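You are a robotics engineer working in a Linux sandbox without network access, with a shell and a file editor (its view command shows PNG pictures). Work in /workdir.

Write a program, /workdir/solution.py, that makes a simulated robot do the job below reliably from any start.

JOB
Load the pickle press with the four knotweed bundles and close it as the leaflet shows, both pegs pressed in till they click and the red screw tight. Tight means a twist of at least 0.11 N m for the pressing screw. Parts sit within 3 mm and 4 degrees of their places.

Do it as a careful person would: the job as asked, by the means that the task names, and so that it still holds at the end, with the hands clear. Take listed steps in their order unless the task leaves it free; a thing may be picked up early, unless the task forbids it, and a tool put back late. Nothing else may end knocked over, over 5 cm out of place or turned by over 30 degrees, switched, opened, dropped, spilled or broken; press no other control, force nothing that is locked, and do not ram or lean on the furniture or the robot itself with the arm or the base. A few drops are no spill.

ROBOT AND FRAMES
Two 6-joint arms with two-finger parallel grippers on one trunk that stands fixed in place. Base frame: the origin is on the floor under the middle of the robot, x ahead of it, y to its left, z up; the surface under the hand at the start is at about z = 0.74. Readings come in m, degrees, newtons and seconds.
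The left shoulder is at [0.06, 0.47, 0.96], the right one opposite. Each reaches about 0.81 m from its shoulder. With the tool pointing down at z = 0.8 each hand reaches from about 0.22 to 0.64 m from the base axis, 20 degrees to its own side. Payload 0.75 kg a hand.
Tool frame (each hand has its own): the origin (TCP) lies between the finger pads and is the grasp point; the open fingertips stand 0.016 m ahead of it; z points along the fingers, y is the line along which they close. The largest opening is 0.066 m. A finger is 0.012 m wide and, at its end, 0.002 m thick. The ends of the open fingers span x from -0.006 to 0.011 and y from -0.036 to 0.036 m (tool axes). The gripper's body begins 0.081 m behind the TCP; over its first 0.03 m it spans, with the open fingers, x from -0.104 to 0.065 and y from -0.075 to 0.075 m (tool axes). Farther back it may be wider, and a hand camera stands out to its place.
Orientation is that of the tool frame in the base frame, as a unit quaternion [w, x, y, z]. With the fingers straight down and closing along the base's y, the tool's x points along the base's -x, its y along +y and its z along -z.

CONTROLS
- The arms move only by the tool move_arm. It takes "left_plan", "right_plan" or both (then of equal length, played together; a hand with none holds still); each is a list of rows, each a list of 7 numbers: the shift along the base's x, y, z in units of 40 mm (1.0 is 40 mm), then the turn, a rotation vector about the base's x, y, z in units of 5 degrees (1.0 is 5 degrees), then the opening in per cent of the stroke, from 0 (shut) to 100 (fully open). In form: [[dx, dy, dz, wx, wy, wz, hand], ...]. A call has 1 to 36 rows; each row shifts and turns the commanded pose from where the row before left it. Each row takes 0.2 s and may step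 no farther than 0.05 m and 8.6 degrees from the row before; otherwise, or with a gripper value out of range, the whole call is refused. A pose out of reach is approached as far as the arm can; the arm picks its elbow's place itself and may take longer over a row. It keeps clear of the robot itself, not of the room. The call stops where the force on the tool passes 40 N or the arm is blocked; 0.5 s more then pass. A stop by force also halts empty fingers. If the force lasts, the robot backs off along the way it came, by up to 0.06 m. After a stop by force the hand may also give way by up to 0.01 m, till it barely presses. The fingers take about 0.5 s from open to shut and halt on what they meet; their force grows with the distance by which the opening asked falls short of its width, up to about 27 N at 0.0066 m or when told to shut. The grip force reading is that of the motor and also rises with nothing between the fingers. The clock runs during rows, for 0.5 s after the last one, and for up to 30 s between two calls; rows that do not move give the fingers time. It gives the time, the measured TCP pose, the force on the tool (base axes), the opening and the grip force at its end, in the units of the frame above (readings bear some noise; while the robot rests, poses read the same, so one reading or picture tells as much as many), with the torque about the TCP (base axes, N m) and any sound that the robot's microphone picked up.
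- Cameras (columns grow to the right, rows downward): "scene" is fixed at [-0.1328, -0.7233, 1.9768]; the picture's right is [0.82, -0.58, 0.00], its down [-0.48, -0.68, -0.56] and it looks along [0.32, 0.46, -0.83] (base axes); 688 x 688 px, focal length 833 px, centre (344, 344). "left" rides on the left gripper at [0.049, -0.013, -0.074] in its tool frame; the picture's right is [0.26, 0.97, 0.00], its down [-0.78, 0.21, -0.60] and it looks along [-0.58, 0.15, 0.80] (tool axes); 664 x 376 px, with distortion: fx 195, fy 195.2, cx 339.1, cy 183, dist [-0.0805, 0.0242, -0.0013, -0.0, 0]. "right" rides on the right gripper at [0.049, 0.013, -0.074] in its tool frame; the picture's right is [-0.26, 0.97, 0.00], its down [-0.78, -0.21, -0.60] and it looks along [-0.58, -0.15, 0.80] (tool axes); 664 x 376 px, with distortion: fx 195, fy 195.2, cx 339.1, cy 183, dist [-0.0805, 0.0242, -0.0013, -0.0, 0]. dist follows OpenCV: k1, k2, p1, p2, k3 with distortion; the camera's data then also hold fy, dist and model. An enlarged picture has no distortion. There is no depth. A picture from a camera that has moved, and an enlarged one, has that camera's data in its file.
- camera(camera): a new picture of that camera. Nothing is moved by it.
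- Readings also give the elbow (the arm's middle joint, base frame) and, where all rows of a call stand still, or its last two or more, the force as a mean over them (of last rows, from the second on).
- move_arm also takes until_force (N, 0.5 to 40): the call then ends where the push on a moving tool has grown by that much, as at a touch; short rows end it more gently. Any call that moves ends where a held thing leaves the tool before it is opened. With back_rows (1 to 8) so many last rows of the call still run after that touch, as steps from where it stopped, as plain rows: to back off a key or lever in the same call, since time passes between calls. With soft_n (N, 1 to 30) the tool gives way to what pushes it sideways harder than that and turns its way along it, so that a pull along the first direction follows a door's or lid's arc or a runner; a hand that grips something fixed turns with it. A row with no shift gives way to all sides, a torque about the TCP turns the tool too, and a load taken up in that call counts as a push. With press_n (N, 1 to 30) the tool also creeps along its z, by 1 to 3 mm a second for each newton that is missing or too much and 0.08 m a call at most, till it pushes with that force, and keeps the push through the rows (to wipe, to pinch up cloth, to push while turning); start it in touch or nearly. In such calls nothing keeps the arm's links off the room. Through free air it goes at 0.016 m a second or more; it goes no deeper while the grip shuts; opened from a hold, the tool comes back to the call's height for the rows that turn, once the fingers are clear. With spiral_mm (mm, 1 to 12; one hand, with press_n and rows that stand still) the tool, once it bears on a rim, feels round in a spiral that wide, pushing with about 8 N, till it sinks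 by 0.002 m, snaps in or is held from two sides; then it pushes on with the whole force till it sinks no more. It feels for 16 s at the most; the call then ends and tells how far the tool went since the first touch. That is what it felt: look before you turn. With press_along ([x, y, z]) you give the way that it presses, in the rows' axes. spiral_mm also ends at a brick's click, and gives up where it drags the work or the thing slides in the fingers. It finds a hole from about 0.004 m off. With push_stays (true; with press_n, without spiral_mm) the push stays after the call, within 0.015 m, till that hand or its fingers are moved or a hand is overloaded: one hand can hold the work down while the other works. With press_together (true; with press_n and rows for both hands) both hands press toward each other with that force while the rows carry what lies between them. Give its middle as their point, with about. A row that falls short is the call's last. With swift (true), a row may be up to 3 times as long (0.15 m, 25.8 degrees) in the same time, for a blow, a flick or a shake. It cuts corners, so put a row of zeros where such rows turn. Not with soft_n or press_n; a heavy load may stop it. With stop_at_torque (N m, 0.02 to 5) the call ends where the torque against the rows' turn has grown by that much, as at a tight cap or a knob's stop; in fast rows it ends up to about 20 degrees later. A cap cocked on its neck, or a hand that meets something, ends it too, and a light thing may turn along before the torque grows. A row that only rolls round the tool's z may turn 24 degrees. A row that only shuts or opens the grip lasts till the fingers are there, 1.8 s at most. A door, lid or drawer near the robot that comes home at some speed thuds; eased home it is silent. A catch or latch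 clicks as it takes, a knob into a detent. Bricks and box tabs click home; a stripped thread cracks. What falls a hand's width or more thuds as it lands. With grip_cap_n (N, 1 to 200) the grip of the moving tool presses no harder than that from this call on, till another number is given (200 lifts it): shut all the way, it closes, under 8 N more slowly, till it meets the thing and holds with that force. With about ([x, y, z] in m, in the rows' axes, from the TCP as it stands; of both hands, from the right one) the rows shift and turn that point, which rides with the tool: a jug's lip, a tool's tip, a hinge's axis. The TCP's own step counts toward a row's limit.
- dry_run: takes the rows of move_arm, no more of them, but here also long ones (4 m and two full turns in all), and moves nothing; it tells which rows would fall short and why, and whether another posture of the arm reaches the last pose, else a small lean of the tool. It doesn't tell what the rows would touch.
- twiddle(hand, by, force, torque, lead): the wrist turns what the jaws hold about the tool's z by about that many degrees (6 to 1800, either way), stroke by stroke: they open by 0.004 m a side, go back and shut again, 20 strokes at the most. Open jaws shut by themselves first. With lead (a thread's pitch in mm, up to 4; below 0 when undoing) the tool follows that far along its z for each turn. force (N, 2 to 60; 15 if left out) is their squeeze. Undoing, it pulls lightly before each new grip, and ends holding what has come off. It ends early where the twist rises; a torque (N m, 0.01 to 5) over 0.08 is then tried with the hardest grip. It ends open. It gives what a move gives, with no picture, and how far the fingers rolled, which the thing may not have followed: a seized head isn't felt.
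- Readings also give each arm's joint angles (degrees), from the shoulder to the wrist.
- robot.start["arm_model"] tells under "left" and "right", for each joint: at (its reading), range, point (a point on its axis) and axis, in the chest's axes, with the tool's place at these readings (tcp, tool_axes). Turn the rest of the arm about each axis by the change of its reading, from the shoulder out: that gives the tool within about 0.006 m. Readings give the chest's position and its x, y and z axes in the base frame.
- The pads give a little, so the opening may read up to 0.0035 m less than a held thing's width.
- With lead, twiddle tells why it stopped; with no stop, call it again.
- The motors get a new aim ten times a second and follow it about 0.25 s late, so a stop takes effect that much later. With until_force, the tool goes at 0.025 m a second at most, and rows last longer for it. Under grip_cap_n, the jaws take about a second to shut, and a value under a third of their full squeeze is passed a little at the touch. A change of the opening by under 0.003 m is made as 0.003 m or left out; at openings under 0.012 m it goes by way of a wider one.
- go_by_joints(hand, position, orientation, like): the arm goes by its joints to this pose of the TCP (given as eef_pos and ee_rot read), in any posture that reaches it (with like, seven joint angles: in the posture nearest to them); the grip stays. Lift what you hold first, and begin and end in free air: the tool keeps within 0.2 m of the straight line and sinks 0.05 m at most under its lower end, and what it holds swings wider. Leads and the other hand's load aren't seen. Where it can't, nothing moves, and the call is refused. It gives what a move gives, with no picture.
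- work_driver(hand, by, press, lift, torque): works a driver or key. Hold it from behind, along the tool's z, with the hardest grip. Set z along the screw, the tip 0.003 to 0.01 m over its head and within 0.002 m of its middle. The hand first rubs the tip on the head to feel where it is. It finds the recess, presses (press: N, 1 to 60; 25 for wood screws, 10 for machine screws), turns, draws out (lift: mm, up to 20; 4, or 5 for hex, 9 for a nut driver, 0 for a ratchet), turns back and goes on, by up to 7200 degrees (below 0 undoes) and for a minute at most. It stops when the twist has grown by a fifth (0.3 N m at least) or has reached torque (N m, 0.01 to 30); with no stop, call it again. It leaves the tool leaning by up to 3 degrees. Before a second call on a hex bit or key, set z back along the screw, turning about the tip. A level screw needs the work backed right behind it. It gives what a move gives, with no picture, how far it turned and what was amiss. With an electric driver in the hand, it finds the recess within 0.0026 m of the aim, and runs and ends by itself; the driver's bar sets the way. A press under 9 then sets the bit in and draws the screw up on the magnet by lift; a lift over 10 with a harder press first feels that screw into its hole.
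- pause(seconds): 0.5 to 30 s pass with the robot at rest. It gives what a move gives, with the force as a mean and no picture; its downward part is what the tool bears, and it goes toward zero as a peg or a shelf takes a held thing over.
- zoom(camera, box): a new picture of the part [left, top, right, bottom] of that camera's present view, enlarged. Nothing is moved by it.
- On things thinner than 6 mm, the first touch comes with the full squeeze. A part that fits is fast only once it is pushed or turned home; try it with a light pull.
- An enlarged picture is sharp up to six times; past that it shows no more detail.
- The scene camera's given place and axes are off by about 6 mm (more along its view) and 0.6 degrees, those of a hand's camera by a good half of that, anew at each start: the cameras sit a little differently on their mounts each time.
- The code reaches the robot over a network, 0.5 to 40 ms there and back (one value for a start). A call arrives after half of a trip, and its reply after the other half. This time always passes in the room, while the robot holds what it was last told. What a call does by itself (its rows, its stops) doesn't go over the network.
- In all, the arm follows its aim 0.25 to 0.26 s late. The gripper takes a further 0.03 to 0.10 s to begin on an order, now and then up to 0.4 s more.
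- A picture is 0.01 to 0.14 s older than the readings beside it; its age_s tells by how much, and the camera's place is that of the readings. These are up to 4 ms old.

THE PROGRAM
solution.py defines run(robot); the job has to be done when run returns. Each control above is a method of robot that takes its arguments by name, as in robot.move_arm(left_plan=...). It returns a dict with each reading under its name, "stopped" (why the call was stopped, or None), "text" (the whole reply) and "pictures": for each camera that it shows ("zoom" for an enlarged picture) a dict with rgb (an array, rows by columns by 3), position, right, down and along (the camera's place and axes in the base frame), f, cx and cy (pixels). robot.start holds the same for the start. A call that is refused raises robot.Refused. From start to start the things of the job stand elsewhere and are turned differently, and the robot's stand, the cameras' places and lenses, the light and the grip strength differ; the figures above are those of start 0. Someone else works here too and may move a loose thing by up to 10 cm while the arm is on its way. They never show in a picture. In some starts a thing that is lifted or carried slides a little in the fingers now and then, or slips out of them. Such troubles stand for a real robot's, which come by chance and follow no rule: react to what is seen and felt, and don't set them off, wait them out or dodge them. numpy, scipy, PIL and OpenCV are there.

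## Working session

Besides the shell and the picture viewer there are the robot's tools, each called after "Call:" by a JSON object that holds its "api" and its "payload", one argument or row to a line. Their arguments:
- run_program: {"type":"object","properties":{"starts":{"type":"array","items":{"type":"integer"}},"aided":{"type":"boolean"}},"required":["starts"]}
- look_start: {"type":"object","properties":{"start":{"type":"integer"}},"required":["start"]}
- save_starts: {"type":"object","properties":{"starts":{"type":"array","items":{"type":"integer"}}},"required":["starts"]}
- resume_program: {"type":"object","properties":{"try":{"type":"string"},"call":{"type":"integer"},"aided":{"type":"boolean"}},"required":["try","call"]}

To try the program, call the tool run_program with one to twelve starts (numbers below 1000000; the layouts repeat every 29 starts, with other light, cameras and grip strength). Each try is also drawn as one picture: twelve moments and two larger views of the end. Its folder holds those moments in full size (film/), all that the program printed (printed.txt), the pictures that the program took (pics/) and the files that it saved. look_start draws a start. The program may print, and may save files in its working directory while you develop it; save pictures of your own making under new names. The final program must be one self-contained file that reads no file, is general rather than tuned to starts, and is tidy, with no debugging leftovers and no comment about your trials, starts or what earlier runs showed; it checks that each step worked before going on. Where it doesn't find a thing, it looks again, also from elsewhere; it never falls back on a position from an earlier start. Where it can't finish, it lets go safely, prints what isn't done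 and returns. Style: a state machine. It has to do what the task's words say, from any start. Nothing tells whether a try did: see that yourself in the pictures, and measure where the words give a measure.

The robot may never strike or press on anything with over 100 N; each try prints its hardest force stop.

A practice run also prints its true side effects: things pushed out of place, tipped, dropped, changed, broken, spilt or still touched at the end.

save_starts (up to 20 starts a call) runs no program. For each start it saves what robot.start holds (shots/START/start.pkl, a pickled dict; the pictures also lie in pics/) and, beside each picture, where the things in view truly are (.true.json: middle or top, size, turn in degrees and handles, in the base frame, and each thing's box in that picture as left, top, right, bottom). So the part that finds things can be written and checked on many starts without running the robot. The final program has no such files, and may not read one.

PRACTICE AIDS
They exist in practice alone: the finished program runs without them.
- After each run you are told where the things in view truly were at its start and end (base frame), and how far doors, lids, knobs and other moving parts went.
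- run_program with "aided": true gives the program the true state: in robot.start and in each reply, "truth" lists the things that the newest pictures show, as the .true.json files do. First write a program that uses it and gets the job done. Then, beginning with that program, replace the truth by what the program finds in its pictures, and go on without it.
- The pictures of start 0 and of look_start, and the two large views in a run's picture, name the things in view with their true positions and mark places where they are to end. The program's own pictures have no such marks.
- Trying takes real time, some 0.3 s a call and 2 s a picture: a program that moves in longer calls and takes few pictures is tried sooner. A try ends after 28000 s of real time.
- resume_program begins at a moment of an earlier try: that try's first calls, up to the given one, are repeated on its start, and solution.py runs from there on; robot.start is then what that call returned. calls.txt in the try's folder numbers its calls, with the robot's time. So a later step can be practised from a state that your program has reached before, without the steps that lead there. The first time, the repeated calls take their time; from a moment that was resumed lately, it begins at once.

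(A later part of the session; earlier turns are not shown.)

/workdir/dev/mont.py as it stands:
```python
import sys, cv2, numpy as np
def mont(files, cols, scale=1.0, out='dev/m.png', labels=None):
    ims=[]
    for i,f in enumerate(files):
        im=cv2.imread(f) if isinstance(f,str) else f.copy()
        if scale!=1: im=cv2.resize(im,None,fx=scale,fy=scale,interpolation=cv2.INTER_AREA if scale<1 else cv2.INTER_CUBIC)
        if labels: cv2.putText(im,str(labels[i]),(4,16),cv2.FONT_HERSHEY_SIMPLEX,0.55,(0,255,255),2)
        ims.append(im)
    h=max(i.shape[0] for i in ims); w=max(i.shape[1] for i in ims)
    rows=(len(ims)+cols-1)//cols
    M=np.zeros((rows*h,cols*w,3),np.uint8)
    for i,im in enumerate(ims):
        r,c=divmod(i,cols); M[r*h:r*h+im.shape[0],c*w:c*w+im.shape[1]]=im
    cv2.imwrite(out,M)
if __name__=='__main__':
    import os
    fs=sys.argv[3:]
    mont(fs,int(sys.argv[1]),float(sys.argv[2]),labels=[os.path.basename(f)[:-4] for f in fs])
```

```bash
cd /workdir; cut -c1-700 $(ls -d runs/* | tail -1)/printed.txt
```

```text
/workdir/runs/005_start8 ['.link', 'solution.py', 'printed.txt', 'pics'] 2
[{'name': 'pickle press tub', 'centre': [0.483, 0.029, 0.773], 'size': [0.216, 0.108, 0.066], 'yaw': -10.0, 'tilt': 0, 'foot_top_z': [0.74, 0.806]}, {'name': 'drain grid', 'centre': [0.51, 0.216, 0.761], 'size': [0.156, 0.096, 0.026], 'yaw': 0.0, 'tilt': 0, 'foot_top_z': [0.748, 0.774]}, {'name': 'knotweed bundle', 'centre': [0.474, 0.462, 0.754], 'size': [0.03, 0.088, 0.027], 'yaw': -86.0, 'tilt': 0, 'foot_top_z': [0.74, 0.767]}, {'name': 'knotweed bundle', 'centre': [0.483, 0.343, 0.762], 'size': [0.03, 0.088, 0.027], 'yaw': -2.0, 'tilt': 0, 'foot_top_z': [0.748, 0.775]}, {'name': 'knotweed bundle', 'centre': [0.537, 0.339, 0.762], 'size': [0.03, 0.088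, 0.027], 'yaw': 1.0, 'tilt': 0, 'foot
zero dt 0.2 0.8 None [] [0.267, 0.1114, 1.067] [-0.003, 0.002, 1.0, 0.007] [-0.9, 1.1, -1.2] [60.0, 11.5, 0.0, 73.8, 0.0, 95.7, 59.7] 0.066
clock: 0.8
left_eef_pos: [0.267, 0.1114, 1.067]
left_ee_rot: [-0.003, 0.002, 1.0, 0.007]
left_ft_force: [-0.9, 1.1, -1.2]
left_mean force: [-0.13, 0.39, -0.51]
left_moment: [-0.06, -0.05, 0.0]
left_width: 0.066
left_grasp_force: 0.1
left_joint angles: [60.0, 11.5, 0.0, 73.8, 0.0, 95.7, 59.7]
left_elbow: [0.119, 0.368, 1.242]
right_eef_pos: [0.3557, -0.2192, 1.0525]
right_ee_rot: [-0.004, -0.002, 1.0, -0.005]
right_ft_force: [-1.1, -1.8, -1.5]
right_mean force: [-1.14, -1.66, -1.41]
right_moment: [0.1, -0.09, 0.03]
right_width: 0.066
right_grasp_force: 0.0
right_joint angles: [40.4, 6.0, 0.0, 83.9, -0.1, 90.9, 40.2]
right_elbow: [0.129, -0.4109, 1.2521]
left joints allow a turn about the tool's z of: [230.0, -110.0]
chest position: [0.0002, -0.0001, 0.9598]
chest axes: [[1.0, 0.0, 0.0], [0.0, 1.0, 0.0], [0.0, 0.0, 1.0]]
dict_keys(['stopped', 'text', 'clock', 'left_eef_pos', 'left_ee_rot', 'left_ft_force', 'left_mean force', 'left_moment', 'left_width', 'left_grasp_force', 'left_joint angles', 'left_elbow', 'right_eef_pos', 'right_ee_rot', 'right_ft_force', 'right_mean force', 'right_moment', 'right_width', 'right_grasp_force', 'right_joint angles', 'right_elbow', "left joints allow a turn about the tool's z of", 'chest position', 'chest axes', 'truth', 'pictures'])
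zero dt 0.2 1.5 None [] [0.267, 0.1114, 1.067] [-0.003, 0.002, 1.0, 0.007] [0.0, 0.4, -1.0] [60.0, 11.5, 0.0, 73.8, 0.0, 95.7, 59.7] 0.066
move dt 0.4 2.8 None [] [0.346, 0.2702, 0.9866] [-0.011, 0.0, 1.0, 0.007] [4.5, -2.6, 1.7] [34.9, 0.7, 0.0, 103.4, 0.1, 77.5, 34.8] 0.066
pause dt 0.3 4.3 None [] [0.3457, 0.2706, 0.9858] [-0.011, 0.001, 1.0, 0.007] [4.3, -2.5, 0.9] [34.9, 0.7, 0.0, 103.6, 0.1, 77.4, 34.7] 0.066
zero dt 0.2 5.1 None [] [0.3456, 0.2706, 0.9858] [-0.011, 0.001, 1.0, 0.007] [4.7, -3.0, 0.7] [34.9, 0.7, 0.0, 103.6, 0.1, 77.4, 34.7] 0.066
zero dt 0.4 5.8 None [] [0.3456, 0.2707, 0.9858] [-0.011, 0.001, 1.0, 0.007] [4.2, -4.0, 1.1] [34.9, 0.6, 0.0, 103.6, 0.1, 77.3, 34.7] 0.066
zero dt 0.2 6.5 None [] [0.3455, 0.2707, 0.9858] [-0.011, 0.001, 1.0, 0.007] [4.3, -2.5, 0.7] [34.9, 0.6, 0.0, 103.6, 0.1, 77.3, 34.7] 0.066
+2x dt 0.2 7.2 None [] [0.3461, 0.2714, 0.9859] [-0.011, 0.002, 1.0, 0.007] [2.4, -1.8, 0.5] [34.7, 0.6, 0.0, 103.6, 0.1, 77.3, 34.4] 0.066
+2x dt 0.2 8.0 None [] [0.3467, 0.272, 0.9858] [-0.011, 0.002, 1.0, 0.007] [-1.3, 1.2, -1.3] [34.6, 0.6, 0.0, 103.6, 0.1, 77.3, 34.3] 0.066
+2x dt 0.2 8.7 None [] [0.3482, 0.2727, 0.9867] [-0.01, 0.002, 1.0, 0.006] [-4.0, 2.0, -2.2] [34.4, 0.6, 0.0, 103.4, 0.1, 77.3, 34.1] 0.066
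+2x dt 0.2 9.4 None [] [0.3507, 0.2725, 0.9885] [-0.007, 0.002, 1.0, 0.004] [-3.9, 2.3, -1.1] [34.1, 0.7, 0.0, 103.0, 0.1, 77.3, 33.9] 0.066
+2x dt 0.2 10.2 None [] [0.3528, 0.2726, 0.9891] [-0.006, 0.002, 1.0, 0.003] [-3.8, 1.8, -1.0] [34.0, 0.9, 0.0, 102.6, 0.1, 77.3, 33.7] 0.066
+2x dt 0.3 10.9 None [] [0.3541, 0.2719, 0.9892] [-0.006, 0.002, 1.0, 0.003] [-4.6, 2.9, -1.6] [33.9, 1.2, 0.0, 102.2, 0.1, 77.4, 33.6] 0.066
+2x dt 0.2 11.6 None [] [0.3569, 0.2724, 0.9889] [-0.006, 0.002, 1.0, 0.003] [-5.3, 2.5, -2.1] [33.6, 1.6, 0.0, 101.8, 0.1, 77.5, 33.3] 0.066
+2x dt 0.2 12.4 None [] [0.3592, 0.2733, 0.9892] [-0.007, 0.002, 1.0, 0.003] [-5.0, 2.2, -2.0] [33.3, 1.8, 0.0, 101.5, 0.1, 77.6, 33.0] 0.066
-2x dt 0.2 13.1 None [] [0.3593, 0.2733, 0.9892] [-0.007, 0.002, 1.0, 0.003] [-1.6, 0.7, 0.2] [33.3, 1.8, 0.0, 101.4, 0.1, 77.6, 33.0] 0.066
-2x dt 0.2 13.8 None [] [0.3592, 0.2731, 0.9892] [-0.007, 0.002, 1.0, 0.003] [1.5, -2.4, 1.2] [33.3, 1.8, 0.0, 101.5, 0.1, 77.6, 33.0] 0.066
-2x dt 0.2 14.5 None [] [0.3573, 0.2724, 0.9879] [-0.009, 0.002, 1.0, 0.004] [3.8, -1.8, 1.5] [33.5, 1.8, 0.0, 101.7, 0.1, 77.6, 33.2] 0.066
-2x dt 0.2 15.3 None [] [0.3556, 0.2722, 0.9867] [-0.01, 0.002, 1.0, 0.006] [4.7, -3.0, 1.3] [33.8, 1.8, 0.0, 102.0, 0.1, 77.6, 33.5] 0.066
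-2x dt 0.3 16.0 None [] [0.3531, 0.2724, 0.9857] [-0.011, 0.002, 1.0, 0.007] [5.1, -3.9, 1.0] [33.9, 1.6, 0.0, 102.4, 0.1, 77.5, 33.6] 0.066
-2x dt 0.2 16.8 None [] [0.3519, 0.2724, 0.9864] [-0.011, 0.002, 1.0, 0.006] [5.0, -3.2, 1.5] [34.1, 1.3, 0.0, 102.7, 0.1, 77.5, 33.8] 0.066
-2x dt 0.2 17.6 None [] [0.3498, 0.2726, 0.986] [-0.011, 0.002, 1.0, 0.007] [5.0, -3.9, 1.1] [34.2, 1.1, 0.0, 103.0, 0.1, 77.5, 33.9] 0.066
-2x dt 0.2 18.3 None [] [0.3475, 0.2729, 0.986] [-0.011, 0.002, 1.0, 0.007] [4.5, -2.7, 0.4] [34.4, 0.7, 0.0, 103.5, 0.1, 77.4, 34.2] 0.066
+2z dt 0.2 19.0 None [] [0.3472, 0.2728, 0.9861] [-0.011, 0.002, 1.0, 0.007] [3.1, -2.2, -0.9] [34.4, 0.6, 0.0, 103.5, 0.1, 77.4, 34.2] 0.066
+2z dt 0.2 19.8 None [] [0.3464, 0.2732, 0.9866] [-0.013, 0.002, 1.0, 0.008] [2.3, -1.1, -2.7] [34.4, 0.6, 0.0, 103.5, 0.1, 77.6, 34.2] 0.066
+2z dt 0.2 20.5 None [] [0.3451, 0.2741, 0.9879] [-0.015, 0.002, 1.0, 0.009] [1.9, -0.1, -2.3] [34.5, 0.4, 0.0, 103.5, 0.1, 78.1, 34.2] 0.066
+2z dt 0.3 21.2 None [] [0.3449, 0.2741, 0.989] [-0.015, 0.002, 1.0, 0.01] [0.0, -0.2, -3.6] [34.5, 0.3, 0.0, 103.4, 0.1, 78.3, 34.2] 0.066
+2z dt 0.2 21.9 None [] [0.3455, 0.2738, 0.9915] [-0.014, 0.002, 1.0, 0.009] [0.7, 0.6, -3.5] [34.5, 0.3, 0.0, 102.9, 0.1, 78.7, 34.2] 0.066
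+2z dt 0.2 22.7 None [] [0.345, 0.2736, 0.9934] [-0.015, 0.002, 1.0, 0.01] [-0.4, 0.7, -3.2] [34.5, 0.2, 0.0, 102.6, 0.1, 79.2, 34.2] 0.066
0.42295193672180176 {'position': array([0.2985, 0.2587, 1.0685]), 'right': array([-0.2517,  0.9675,  0.0257]), 'down': array([0.7939, 0.1912, 0.5772]), 'along': array([ 0.5535,  0.1657, -0.8162]), 'f': 353.9, 'cx': 332.1, 'cy': 187.7, 'age_s': 0.041, 'rgb': (377, 664, 3)} dict_keys(['stopped', 'text', '1.81 times; it has an f, cx and cy of its own', 'truth', 'pictures'])
0.2900562286376953 {'position': array([0.2985, 0.2587, 1.0685]), 'right': array([-0.2517,  0.9675,  0.0257]), 'down': array([0.7939, 0.1912, 0.5772]), 'along': array([ 0.5535,  0.1657, -0.8162]), 'f': 245.7, 'cx': 332.1, 'cy': 217.9, 'age_s': 0.047, 'rgb': (377, 664, 3)}
0.3402078151702881 dict_keys(['stopped', 'text', 'taken', 'truth', 'pictures']) [{'name': 'pickle press tub', 'centre': [0.483, 0.029, 0.773], 'size': [0.216, 0.108, 0.066], 'yaw': -10.0, 'tilt': 0, 'foot_top_z': [0.74, 0.806]}, {'name': 'drain grid', 'centre': [0.51, 0.216, 0.761], 'size': [0.156, 0.096, 0.026], 'yaw': 0.0, 'tilt': 0, 'foot_top_z': [0.748, 0.774]}, {'name': 'knotweed bundle', 'centre': [0.474, 0.462, 0.754], 'size': [0.03, 0.088, 0.027], 'yaw': -86.0, 'tilt': 0, 'foot_top_z': [0.74, 0.767]}, {'name': 'knotweed bundle', 'centre': [0.483, 0.343, 0.762], 'size': [0.03, 0.088, 0.027], 'yaw': -2.0, 'tilt': 0, 'foot_top_z': [0.748, 0.775]}, {'name': 'knotweed bundle', 'centre': [
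{'stopped': None, 'text': 'left hand would fall short: row 2 (row 2: the arm is stretched; short by 0.17 m and 0.0 degrees; no clear posture reaches the last pose from here)', 'left hand would fall short': 'row 2 (row 2: the arm is stretched; short by 0.17 m and 0.0 degrees; no clear posture reaches the last pose from here)', 'truth': [{'name': 'pickle press tub', 'centre': [0.483, 0.029, 0.773], 'size': [0.216, 0.108, 0.066], 'yaw': -10.0, 'tilt': 0, 'foot_top_z': [0.74, 0.806]}, {'name': 'drain grid', 'centre': [0.51, 0.216, 0.761], 'size': [0.156, 0.096, 0.026], 'yaw': 0.0, 'tilt': 0, 'foot_top_z': [0.748, 0.774]}, {'name': 'knotweed bundle', 'centre': [0.474, 0.462, 0.754], 'size': [0.03
```

```bash
cd /workdir
cat > dev/lib0.py <<'E'
import numpy as np, pickle, cv2, time
from scipy.spatial.transform import Rotation as Rot
def q2R(q): return Rot.from_quat([q[1],q[2],q[3],q[0]]).as_matrix()
def rv(v): return Rot.from_rotvec(v).as_matrix()
def logR(R): return Rot.from_matrix(R).as_rotvec()
def Rz(d): return rv([0,0,np.radians(d)])
def Ry(d): return rv([0,np.radians(d),0])
def Rx(d): return rv([np.radians(d),0,0])
DOWN=np.diag([-1.,1,-1])
class Bot:
    def __init__(s,robot):
        s.r=robot; s.last=robot.start; s.cmd={}; s.grip={}; s.log=[]; s.truth=robot.start.get('truth')
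        for h in('left','right'):
            s.cmd[h]=s.pose(h); s.grip[h]=min(100,robot.start[h+'_width']/0.066*100)
    def pose(s,h): return np.array(s.last[h+'_eef_pos']), q2R(s.last[h+'_ee_rot'])
    def take(s,r):
        if 'left_eef_pos' in r: s.last=r
        if r.get('truth'): s.truth=r['truth']
        return r
    def go(s,h,p=None,R=None,g=None,step=0.03,ang=6,hold=0,**kw):
        p0,R0=s.cmd[h]
        p=p0 if p is None else np.array(p,float); R=R0 if R is None else R
        if g is not None: s.grip[h]=g
        d=p-p0; w=logR(R@R0.T)
        n=int(max(1,np.ceil(np.linalg.norm(d)/step),np.ceil(np.degrees(np.linalg.norm(w))/ang)))
        rows=[[*(d/n/0.04),*(np.degrees(w)/n/5),s.grip[h]]]*n+[[0]*6+[s.grip[h]]]*hold
        rows=[[float(x) for x in r] for r in rows]
        for i in range(0,len(rows),36):
            r=s.take(s.r.move_arm(**{h+'_plan':rows[i:i+36]},**kw))
            if r['stopped']:
                print('stopped',h,r['stopped']); s.cmd[h]=s.pose(h); return r
        s.cmd[h]=(p,R)
        return r
    def pic(s,cam,box=None,tag=''):
        r=s.r.camera(camera=cam) if box is None else s.r.zoom(camera=cam,box=[int(round(b)) for b in box])
        s.take(r)
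        p=dict(r['pictures'][cam if box is None else 'zoom'])
        s.log.append(dict(cam=cam,tag=tag,pic=p,read={k:v for k,v in s.last.items() if k not in('pictures','text','truth')},truth=r.get('truth'),cmd=dict(s.cmd)))
        return p
    def save(s): pickle.dump(s.log,open('log.pkl','wb'))
def proj(p,X):
    X=np.atleast_2d(X)-p['position']; z=X@p['along']
    return np.stack([p['cx']+p['f']*(X@p['right'])/z,p['cy']+p['f']*(X@p['down'])/z],1)
def T(truth,name,i=0): return [t for t in truth if name in t['name'] and ('board' in name or 'board' not in t['name'])][i]
E
cat > solution.py <<'E'
import sys; sys.path.insert(0,'/workdir/dev')
from lib0 import *
def run(robot):
    b=Bot(robot); tr=b.truth
    b.go('left',[0.12,0.22,1.0],DOWN); b.go('right',[0.12,-0.22,1.0],DOWN)
    sc=b.pic('scene')
    for t in tr:
        if 'board' in t['name'] and 'bundle' in t['name']: continue
        c=proj(sc,t['centre'])[0]; d=np.linalg.norm(np.array(t['centre'])-sc['position'])
        h=max(57,max(t['size'])*0.56*sc['f']/d)
        b.pic('scene',[c[0]-h,c[1]-h,c[0]+h,c[1]+h],t['name'])
    # fingers, seen from the other hand
    b.go('left',[0.33,0.06,0.90],DOWN,100)
    b.go('right',[0.33,-0.13,0.92],DOWN@Rz(0),100)
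    b.pic('left',tag='open'); b.pic('right',tag='open')
    b.go('left',g=0,hold=4); b.pic('left',tag='shut'); b.pic('left',[240,130,440,240],tag='shut')
    b.go('left',[0.33,0.10,0.90],DOWN,50)
    b.go('right',[0.33,-0.10,0.90],Rx(60)@Rz(90)@DOWN,100)
    b.pic('right',tag='other')
    b.go('left',R=Rz(-90)@DOWN)
    b.pic('right',tag='other')
    b.pic('scene')
    b.save()
E
```

```text
(no output)
```

Call:
{"api": "run_program", "payload": {
  "starts": [29],
  "aided": true
}}

```text
start 29: the program ran to its end; ended at 21 s after 29 calls; force stops 0; side effects: none; picture: runs/006_start29/film.png
truly, at the start (base frame, m): pickle press tub middle [0.45, 0.019, 0.773], turned -97.0 degrees; drain grid middle [0.41, 0.216, 0.761], turned 0.0 degrees; knotweed bundle middle [0.353, 0.436, 0.754], turned 104.0 degrees; knotweed bundle middle [0.383, 0.343, 0.762], turned -2.0 degrees; knotweed bundle middle [0.437, 0.339, 0.762], turned 1.0 degrees; knotweed bundle middle [0.602, 0.385, 0.754], turned -86.0 degrees; pressing plate middle [0.424, -0.165, 0.758], turned 1.0 degrees; pickle press lid middle [0.395, -0.314, 0.761], turned 1.0 degrees; locking peg middle [0.408, -0.534, 0.75], turned -67.0 degrees; locking peg middle [0.578, -0.457, 0.75], turned 62.0 degrees; pressing screw middle [0.674, -0.298, 0.753], turned 145.0 degrees; pickle press board middle [0.394, -0.298, 0.754], turned -89.0 degrees; knotweed bundle board middle [0.41, 0.278, 0.744], turned -90.0 degrees; pickle press leaflet middle [0.677, -0.01, 0.873], turned -87.0 degrees
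truly, at the end (base frame, m): pickle press tub middle [0.45, 0.019, 0.773], turned -97.0 degrees; drain grid middle [0.41, 0.216, 0.761], turned 0.0 degrees; knotweed bundle middle [0.353, 0.436, 0.754], turned 104.0 degrees; knotweed bundle middle [0.383, 0.343, 0.762], turned -2.0 degrees; knotweed bundle middle [0.437, 0.339, 0.762], turned 1.0 degrees; knotweed bundle middle [0.602, 0.385, 0.754], turned -86.0 degrees; pressing plate middle [0.424, -0.165, 0.758], turned 1.0 degrees; pickle press lid middle [0.395, -0.314, 0.761], turned 1.0 degrees; locking peg middle [0.408, -0.534, 0.75], turned -67.0 degrees; locking peg middle [0.578, -0.457, 0.75], turned 62.0 degrees; pressing screw middle [0.674, -0.298, 0.753], turned 145.0 degrees; knotweed bundle board middle [0.41, 0.278, 0.744], turned -90.0 degrees; pickle press board middle [0.394, -0.298, 0.754], turned -89.0 degrees; pickle press leaflet middle [0.677, -0.01, 0.873], turned -87.0 degrees
```

```bash
cd /workdir; d=$(ls -d runs/* | tail -1); ls $d/pics/*.png; python3 dev/mont.py 3 0.9 $d/pics/001*.png $d/pics/00[2348]*.png $d/pics/009*.png
```

```text
runs/006_start29/pics/000_left.png
runs/006_start29/pics/000_right.png
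runs/006_start29/pics/000_scene.png
runs/006_start29/pics/003_scene.png
runs/006_start29/pics/004_zoom.png
runs/006_start29/pics/005_zoom.png
runs/006_start29/pics/006_zoom.png
runs/006_start29/pics/007_zoom.png
runs/006_start29/pics/008_zoom.png
runs/006_start29/pics/009_zoom.png
runs/006_start29/pics/010_zoom.png
runs/006_start29/pics/011_zoom.png
runs/006_start29/pics/012_zoom.png
runs/006_start29/pics/013_zoom.png
runs/006_start29/pics/014_zoom.png
runs/006_start29/pics/015_zoom.png
runs/006_start29/pics/016_zoom.png
runs/006_start29/pics/020_left.png
runs/006_start29/pics/021_right.png
runs/006_start29/pics/023_left.png
runs/006_start29/pics/024_zoom.png
runs/006_start29/pics/028_right.png
runs/006_start29/pics/030_right.png
runs/006_start29/pics/031_scene.png[ WARN:0@0.005] global loadsave.cpp:275 findDecoder imread_('runs/006_start29/pics/001*.png'): can't open/read file: check file path/integrity
Traceback (most recent call last):
  File "/workdir/dev/mont.py", line 18, in <module>
    mont(fs,int(sys.argv[1]),float(sys.argv[2]),labels=[os.path.basename(f)[:-4] for f in fs])
    ~~~~^^^^^^^^^^^^^^^^^^^^^^^^^^^^^^^^^^^^^^^^^^^^^^^^^^^^^^^^^^^^^^^^^^^^^^^^^^^^^^^^^^^^^^
  File "/workdir/dev/mont.py", line 6, in mont
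    if scale!=1: im=cv2.resize(im,None,fx=scale,fy=scale,interpolation=cv2.INTER_AREA if scale<1 else cv2.INTER_CUBIC)
                    ~~~~~~~~~~^^^^^^^^^^^^^^^^^^^^^^^^^^^^^^^^^^^^^^^^^^^^^^^^^^^^^^^^^^^^^^^^^^^^^^^^^^^^^^^^^^^^^^^^
cv2.error: OpenCV(4.12.0) /io/opencv/modules/imgproc/src/resize.cpp:4208: error: (-215:Assertion failed) !ssize.empty() in function 'resize'
```

View /workdir/dev/m.png

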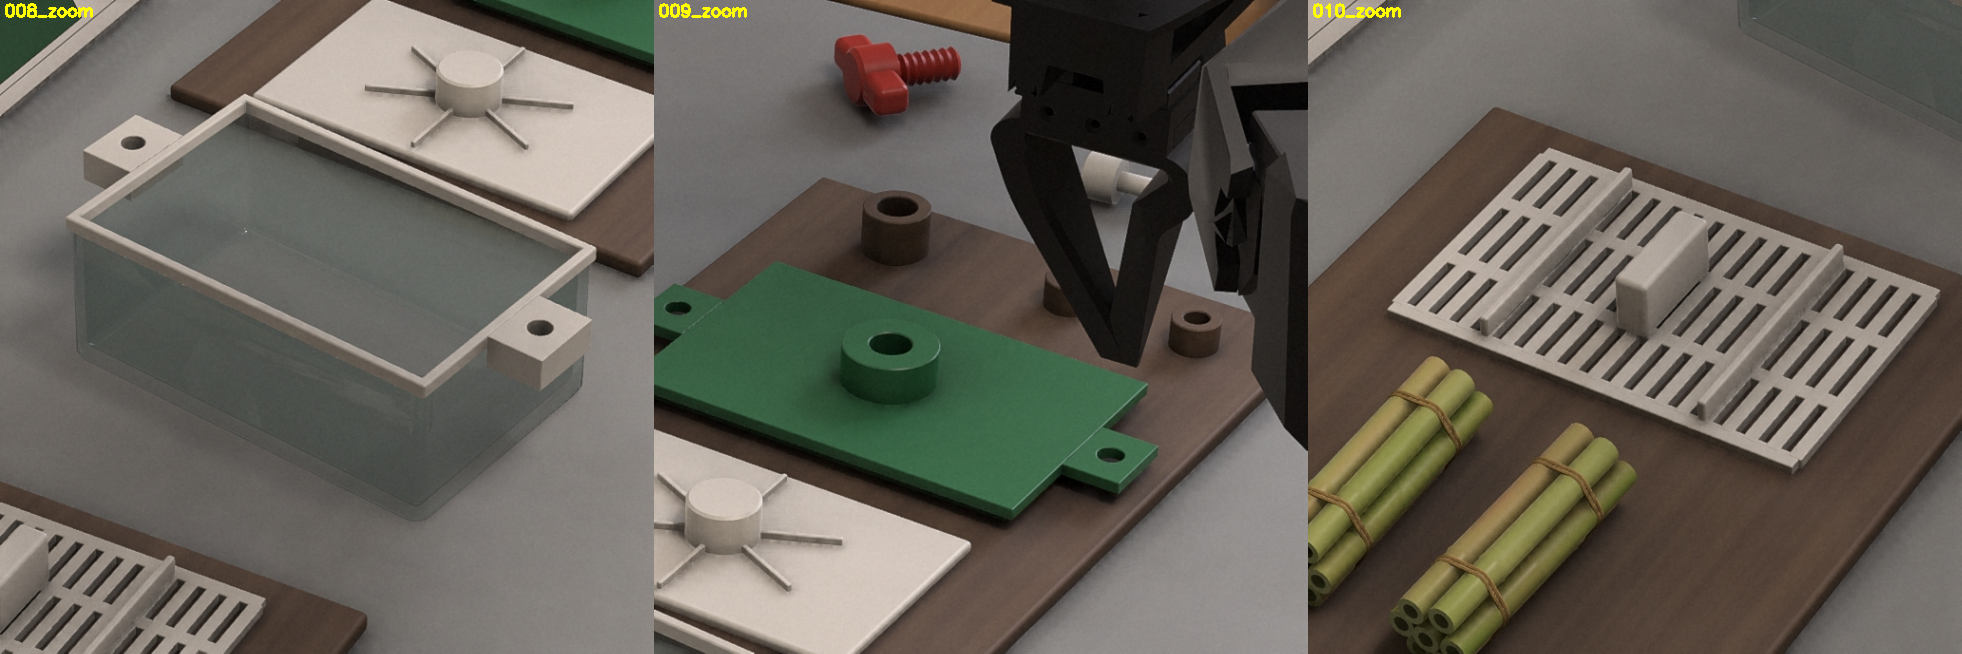

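```bash
cd /workdir; d=$(ls -d runs/* | tail -1); python3 dev/mont.py 3 0.8 $d/pics/003*.png $d/pics/00[45]*.png $d/pics/01[014]*.png; cp dev/m.png dev/m1.png;  python3 dev/mont.py 2 1 $d/pics/02*.png $d/pics/030*.png
```

```text
(no output)
```

View /workdir/dev/m1.png

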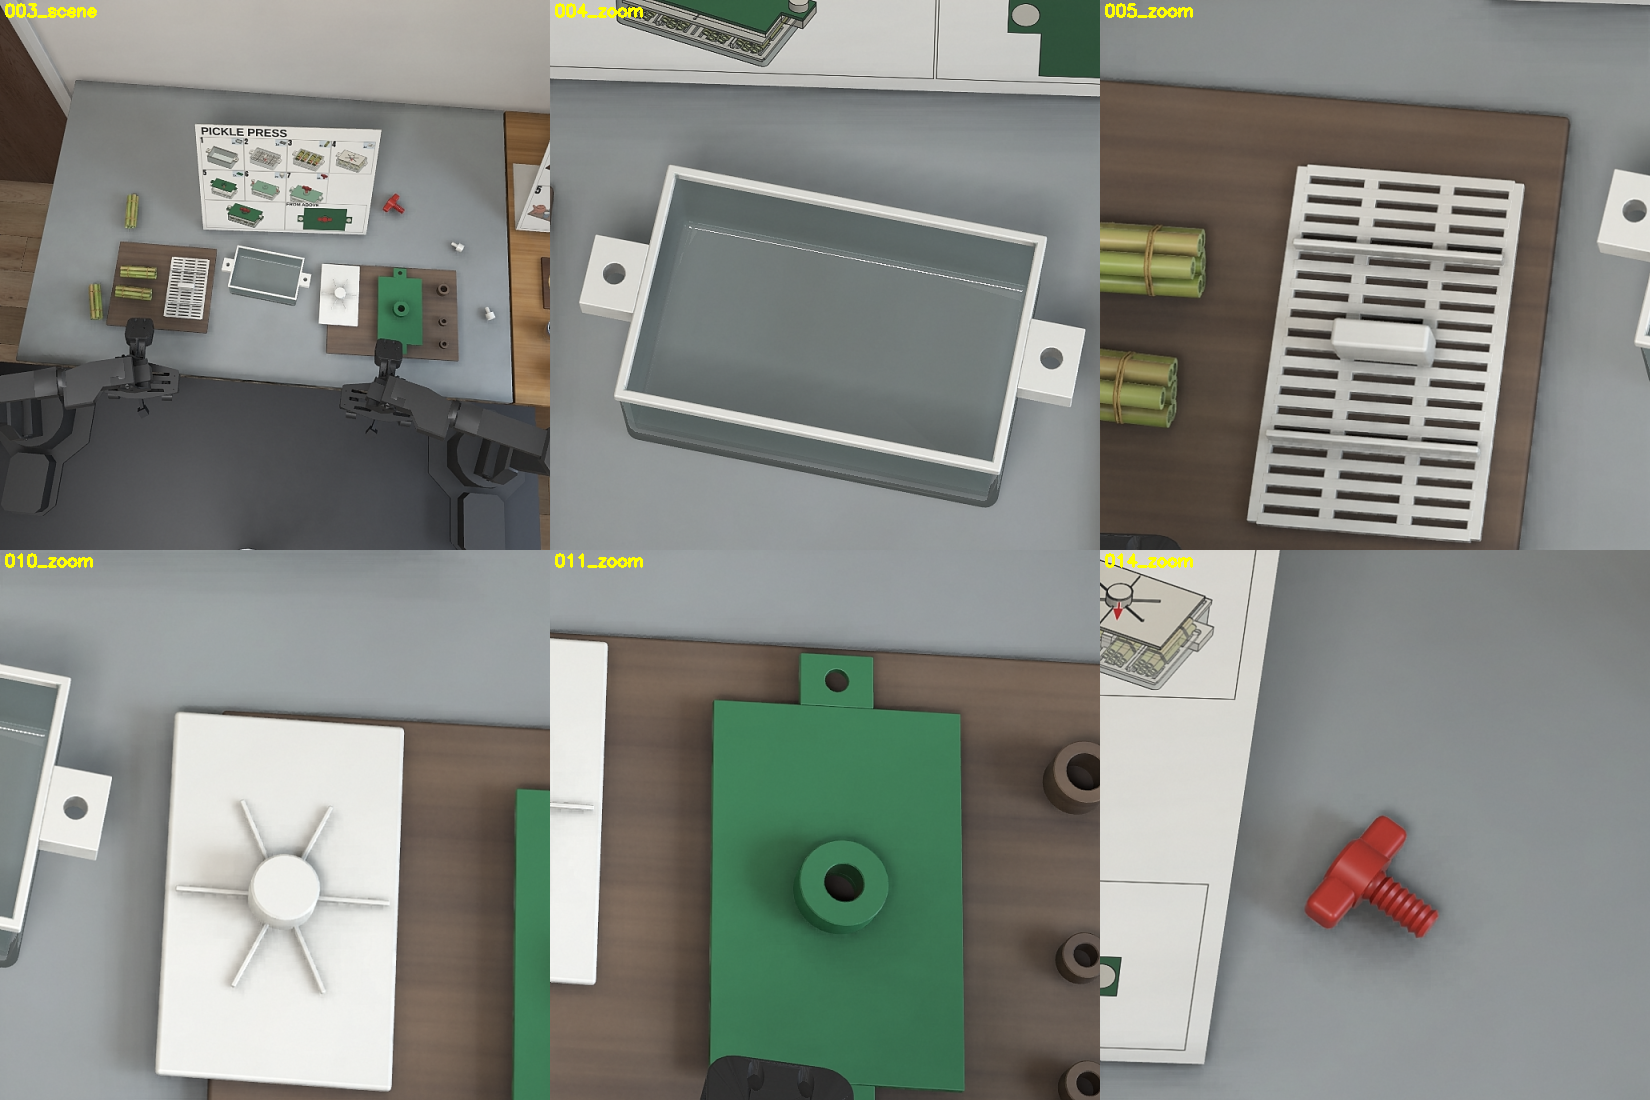

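View /workdir/dev/m.png

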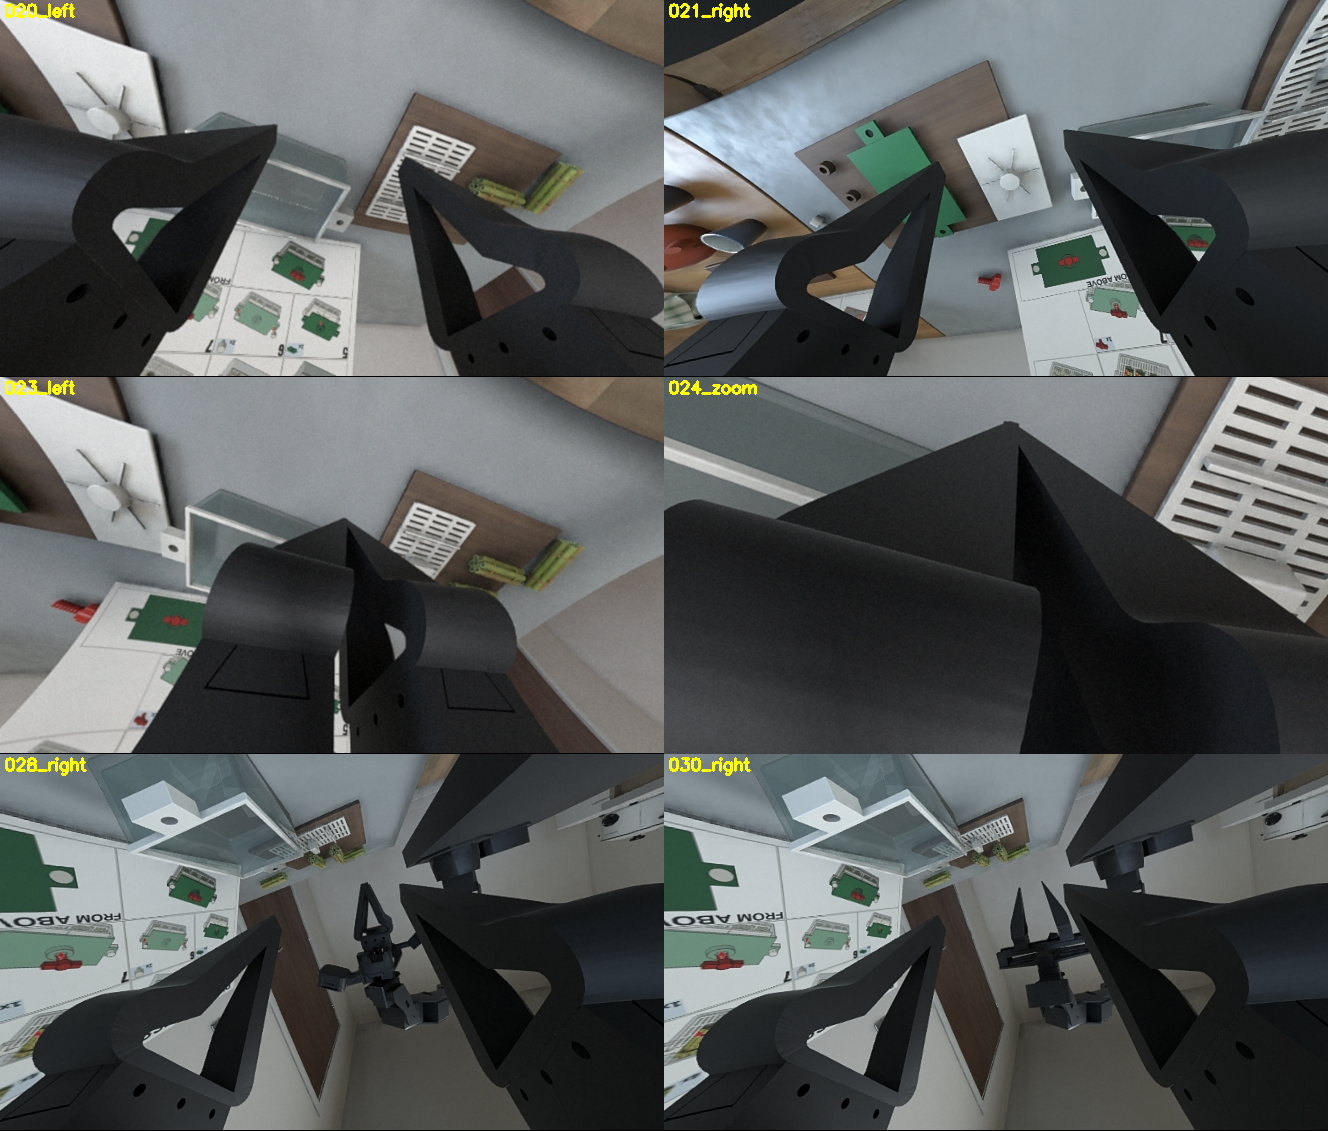

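```bash
cd /workdir; cat > solution.py <<'E'
import sys; sys.path.insert(0,'/workdir/dev')
from lib0 import *
def look(b,h,X,half):
    p=b.pic(h); c=proj(p,X)[0]; d=np.linalg.norm(X-p['position']); s=max(half*195/d,55)
    return b.pic(h,[c[0]-s,c[1]-s*.567,c[0]+s,c[1]+s*.567])
def run(robot):
    b=Bot(robot); tr=b.truth
    b.go('left',[0.12,0.22,1.0],DOWN); b.go('right',[0.12,-0.22,1.0],DOWN)
    sc=b.pic('scene')
    for t in tr:
        if 'board' in t['name'] and 'bundle' in t['name']: continue
        c=proj(sc,t['centre'])[0]; d=np.linalg.norm(np.array(t['centre'])-sc['position'])
        h=max(57,max(t['size'])*0.56*sc['f']/d)
        b.pic('scene',[c[0]-h,c[1]-h,c[0]+h,c[1]+h],t['name'])
    # show the left gripper to the scene camera
    P=np.array([0.36,0.25,0.98]); v=P-sc['position']; v/=np.linalg.norm(v)
    z=np.cross(v,np.cross([0,0,-1],v)); z/=np.linalg.norm(z); 
    s=np.cross(z,v)
    b.go('left',P,DOWN)
    for name,R in (('xz',np.stack([-s,v,z],1)),('yz',np.stack([v,s,z],1))):
        if np.linalg.det(R)<0: R[:,0]*=-1
        print(name,R, np.degrees(np.linalg.norm(logR(R@b.cmd['left'][1].T))))
        b.go('left',P,R,100,hold=3)
        for back,hh in ((0.04,57),(0.09,150)):
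            c=proj(sc,P-back*z)[0]
            b.pic('scene',[c[0]-hh,c[1]-hh,c[0]+hh,c[1]+hh],name)
    b.save()
E
```

```text
(no output)
```

Call:
{"api": "run_program", "payload": {
  "starts": [11],
  "aided": true
}}

```text
start 11: the program crashed; ended at 5 s after 16 calls; force stops 0; side effects: none; picture: runs/007_start11/film.png
truly, at the start (base frame, m): pickle press tub middle [0.508, 0.165, 0.773], turned -96.0 degrees; drain grid middle [0.476, 0.366, 0.761], turned 0.0 degrees; knotweed bundle middle [0.395, 0.488, 0.762], turned 2.0 degrees; knotweed bundle middle [0.449, 0.493, 0.762], turned -2.0 degrees; knotweed bundle middle [0.503, 0.489, 0.762], turned 1.0 degrees; knotweed bundle middle [0.579, 0.502, 0.762], turned 3.0 degrees; pressing plate middle [0.483, -0.03, 0.758], turned -4.0 degrees; pickle press lid middle [0.474, -0.15, 0.761], turned -4.0 degrees; locking peg middle [0.298, -0.371, 0.75], turned -114.0 degrees; locking peg middle [0.371, -0.397, 0.75], turned 73.0 degrees; pressing screw middle [0.439, -0.311, 0.753], turned 96.0 degrees; pickle press board middle [0.475, -0.134, 0.754], turned -94.0 degrees; knotweed bundle board middle [0.476, 0.428, 0.744], turned -90.0 degrees; pickle press leaflet middle [0.729, 0.186, 0.873], turned -88.0 degrees
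truly, at the end (base frame, m): pickle press tub middle [0.508, 0.165, 0.773], turned -96.0 degrees; drain grid middle [0.476, 0.366, 0.761], turned 0.0 degrees; knotweed bundle middle [0.395, 0.488, 0.762], turned 2.0 degrees; knotweed bundle middle [0.449, 0.493, 0.762], turned -2.0 degrees; knotweed bundle middle [0.503, 0.489, 0.762], turned 1.0 degrees; knotweed bundle middle [0.579, 0.502, 0.762], turned 3.0 degrees; pressing plate middle [0.483, -0.03, 0.758], turned -4.0 degrees; pickle press lid middle [0.474, -0.15, 0.761], turned -4.0 degrees; locking peg middle [0.298, -0.371, 0.75], turned -114.0 degrees; locking peg middle [0.371, -0.397, 0.75], turned 73.0 degrees; pressing screw middle [0.439, -0.311, 0.753], turned 96.0 degrees; pickle press board middle [0.475, -0.134, 0.754], turned -94.0 degrees
Traceback (most recent call last):
  File "solution.py", line 14, in run
    b.pic('scene',[c[0]-h,c[1]-h,c[0]+h,c[1]+h],t['name'])
    ~~~~~^^^^^^^^^^^^^^^^^^^^^^^^^^^^^^^^^^^^^^^^^^^^^^^^^
  File "/workdir/dev/lib0.py", line 35, in pic
    r=s.r.camera(camera=cam) if box is None else s.r.zoom(camera=cam,box=[int(round(b)) for b in box])
                                                 ~~~~~~~~^^^^^^^^^^^^^^^^^^^^^^^^^^^^^^^^^^^^^^^^^^^^^
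Refused: -48 is not a number from 0 to 688
```

```bash
cd /workdir; d=$(ls -d runs/* | tail -1); cat $d/printed.txt; python3 dev/mont.py 2 0.9 $(ls $d/pics/*.png | tail -4)
```

```text
Traceback (most recent call last):
  File "solution.py", line 14, in run
    b.pic('scene',[c[0]-h,c[1]-h,c[0]+h,c[1]+h],t['name'])
    ~~~~~^^^^^^^^^^^^^^^^^^^^^^^^^^^^^^^^^^^^^^^^^^^^^^^^^
  File "/workdir/dev/lib0.py", line 35, in pic
    r=s.r.camera(camera=cam) if box is None else s.r.zoom(camera=cam,box=[int(round(b)) for b in box])
                                                 ~~~~~~~~^^^^^^^^^^^^^^^^^^^^^^^^^^^^^^^^^^^^^^^^^^^^^
Refused: -48 is not a number from 0 to 688
```

View /workdir/dev/m.png

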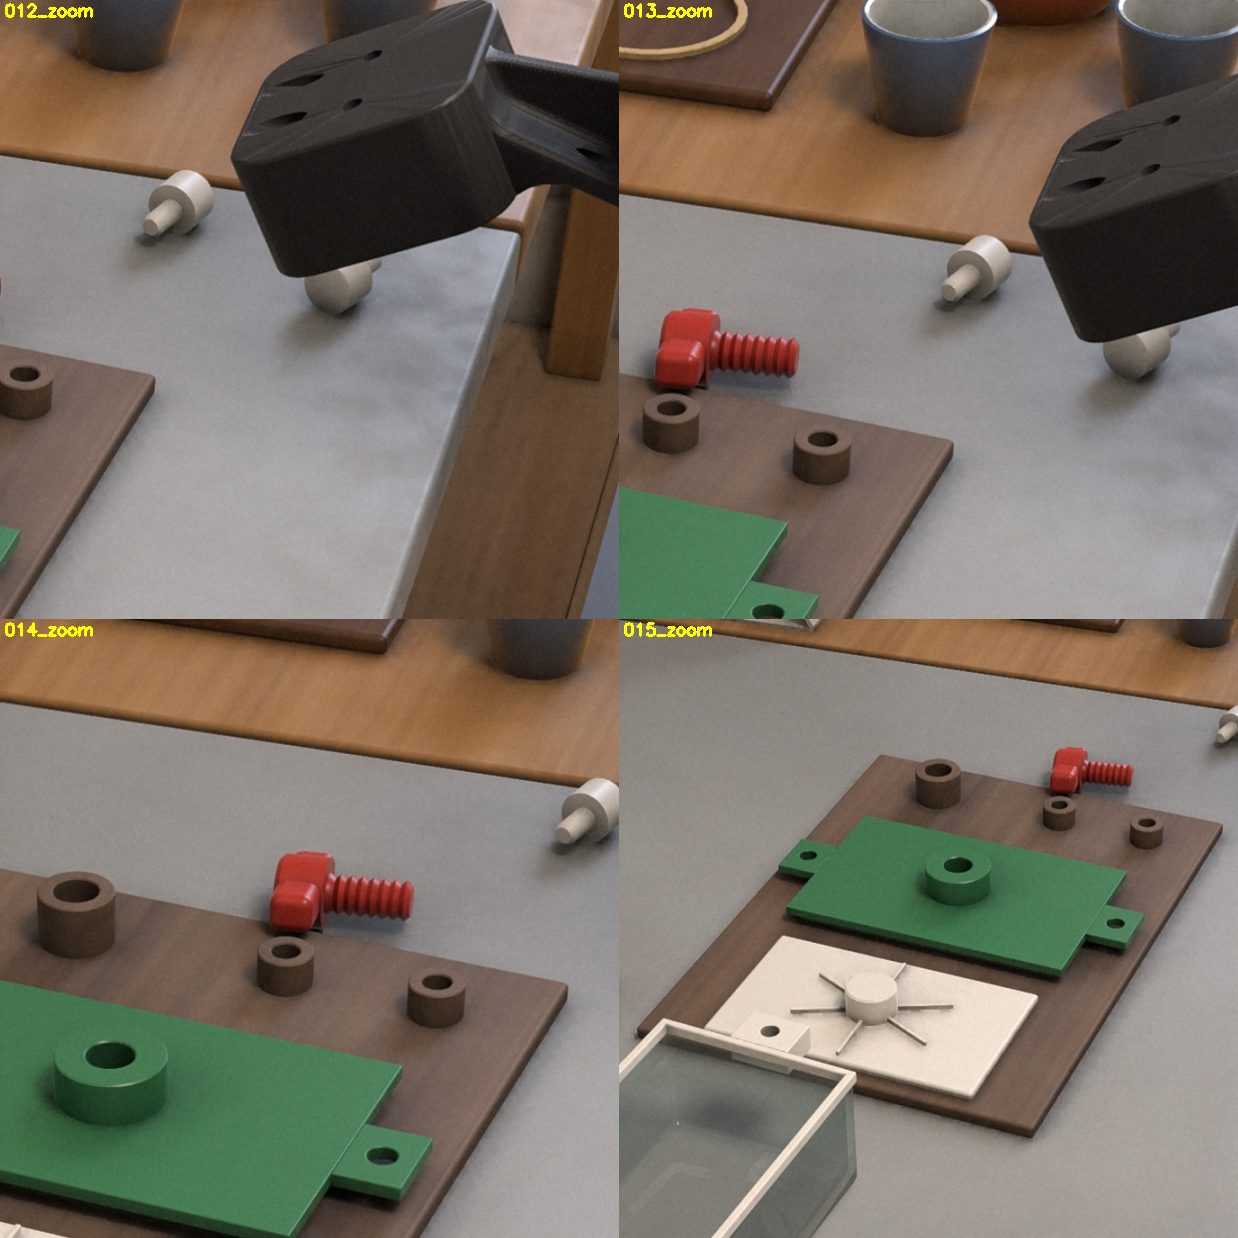

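```bash
cd /workdir; python3 - <<'E'
s=open('dev/lib0.py').read()
s=s.replace("    def pic(s,cam,box=None,tag=''):\n","    def pic(s,cam,box=None,tag=''):\n        if box is not None: box=np.clip(box,0,[688]*4 if cam=='scene' else [664,376,664,376])\n")
open('dev/lib0.py','w').write(s)
E
```

```text
(no output)
```

Call:
{"api": "run_program", "payload": {
  "starts": [11],
  "aided": true
}}

```text
start 11: the program ran to its end; ended at 17 s after 23 calls; force stops 0; side effects: none; picture: runs/008_start11/film.png
truly, at the start (base frame, m): pickle press tub middle [0.508, 0.165, 0.773], turned -96.0 degrees; drain grid middle [0.476, 0.366, 0.761], turned 0.0 degrees; knotweed bundle middle [0.395, 0.488, 0.762], turned 2.0 degrees; knotweed bundle middle [0.449, 0.493, 0.762], turned -2.0 degrees; knotweed bundle middle [0.503, 0.489, 0.762], turned 1.0 degrees; knotweed bundle middle [0.579, 0.502, 0.762], turned 3.0 degrees; pressing plate middle [0.483, -0.03, 0.758], turned -4.0 degrees; pickle press lid middle [0.474, -0.15, 0.761], turned -4.0 degrees; locking peg middle [0.298, -0.371, 0.75], turned -114.0 degrees; locking peg middle [0.371, -0.397, 0.75], turned 73.0 degrees; pressing screw middle [0.439, -0.311, 0.753], turned 96.0 degrees; pickle press board middle [0.475, -0.134, 0.754], turned -94.0 degrees; knotweed bundle board middle [0.476, 0.428, 0.744], turned -90.0 degrees; pickle press leaflet middle [0.729, 0.186, 0.873], turned -88.0 degrees
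truly, at the end (base frame, m): pickle press tub middle [0.508, 0.165, 0.773], turned -96.0 degrees; drain grid middle [0.476, 0.366, 0.761], turned 0.0 degrees; knotweed bundle middle [0.395, 0.488, 0.762], turned 2.0 degrees; knotweed bundle middle [0.449, 0.493, 0.762], turned -2.0 degrees; knotweed bundle middle [0.503, 0.489, 0.762], turned 1.0 degrees; knotweed bundle middle [0.579, 0.502, 0.762], turned 3.0 degrees; pressing plate middle [0.483, -0.03, 0.758], turned -4.0 degrees; pickle press lid middle [0.474, -0.15, 0.761], turned -4.0 degrees; locking peg middle [0.298, -0.371, 0.75], turned -114.0 degrees; locking peg middle [0.371, -0.397, 0.75], turned 73.0 degrees; pressing screw middle [0.439, -0.311, 0.753], turned 96.0 degrees; knotweed bundle board middle [0.476, 0.428, 0.744], turned -90.0 degrees; pickle press leaflet middle [0.729, 0.186, 0.873], turned -88.0 degrees; pickle press board middle [0.475, -0.134, 0.754], turned -94.0 degrees
xz [[ 9.36672420e-01  2.82819474e-01 -2.06537945e-01]
 [ 3.50206764e-01 -7.56436563e-01  5.52411937e-01]
 [-2.77555756e-17 -5.89760012e-01 -8.07578559e-01]] 160.5212470292502
yz [[ 2.82819474e-01 -9.36672420e-01 -2.06537945e-01]
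 [-7.56436563e-01 -3.50206764e-01  5.52411937e-01]
 [-5.89760012e-01  2.77555756e-17 -8.07578559e-01]] 90.0
```

```bash
cd /workdir; d=$(ls -d runs/* | tail -1); python3 dev/mont.py 2 0.9 $(ls $d/pics/*.png | tail -4)
```

```text
(no output)
```

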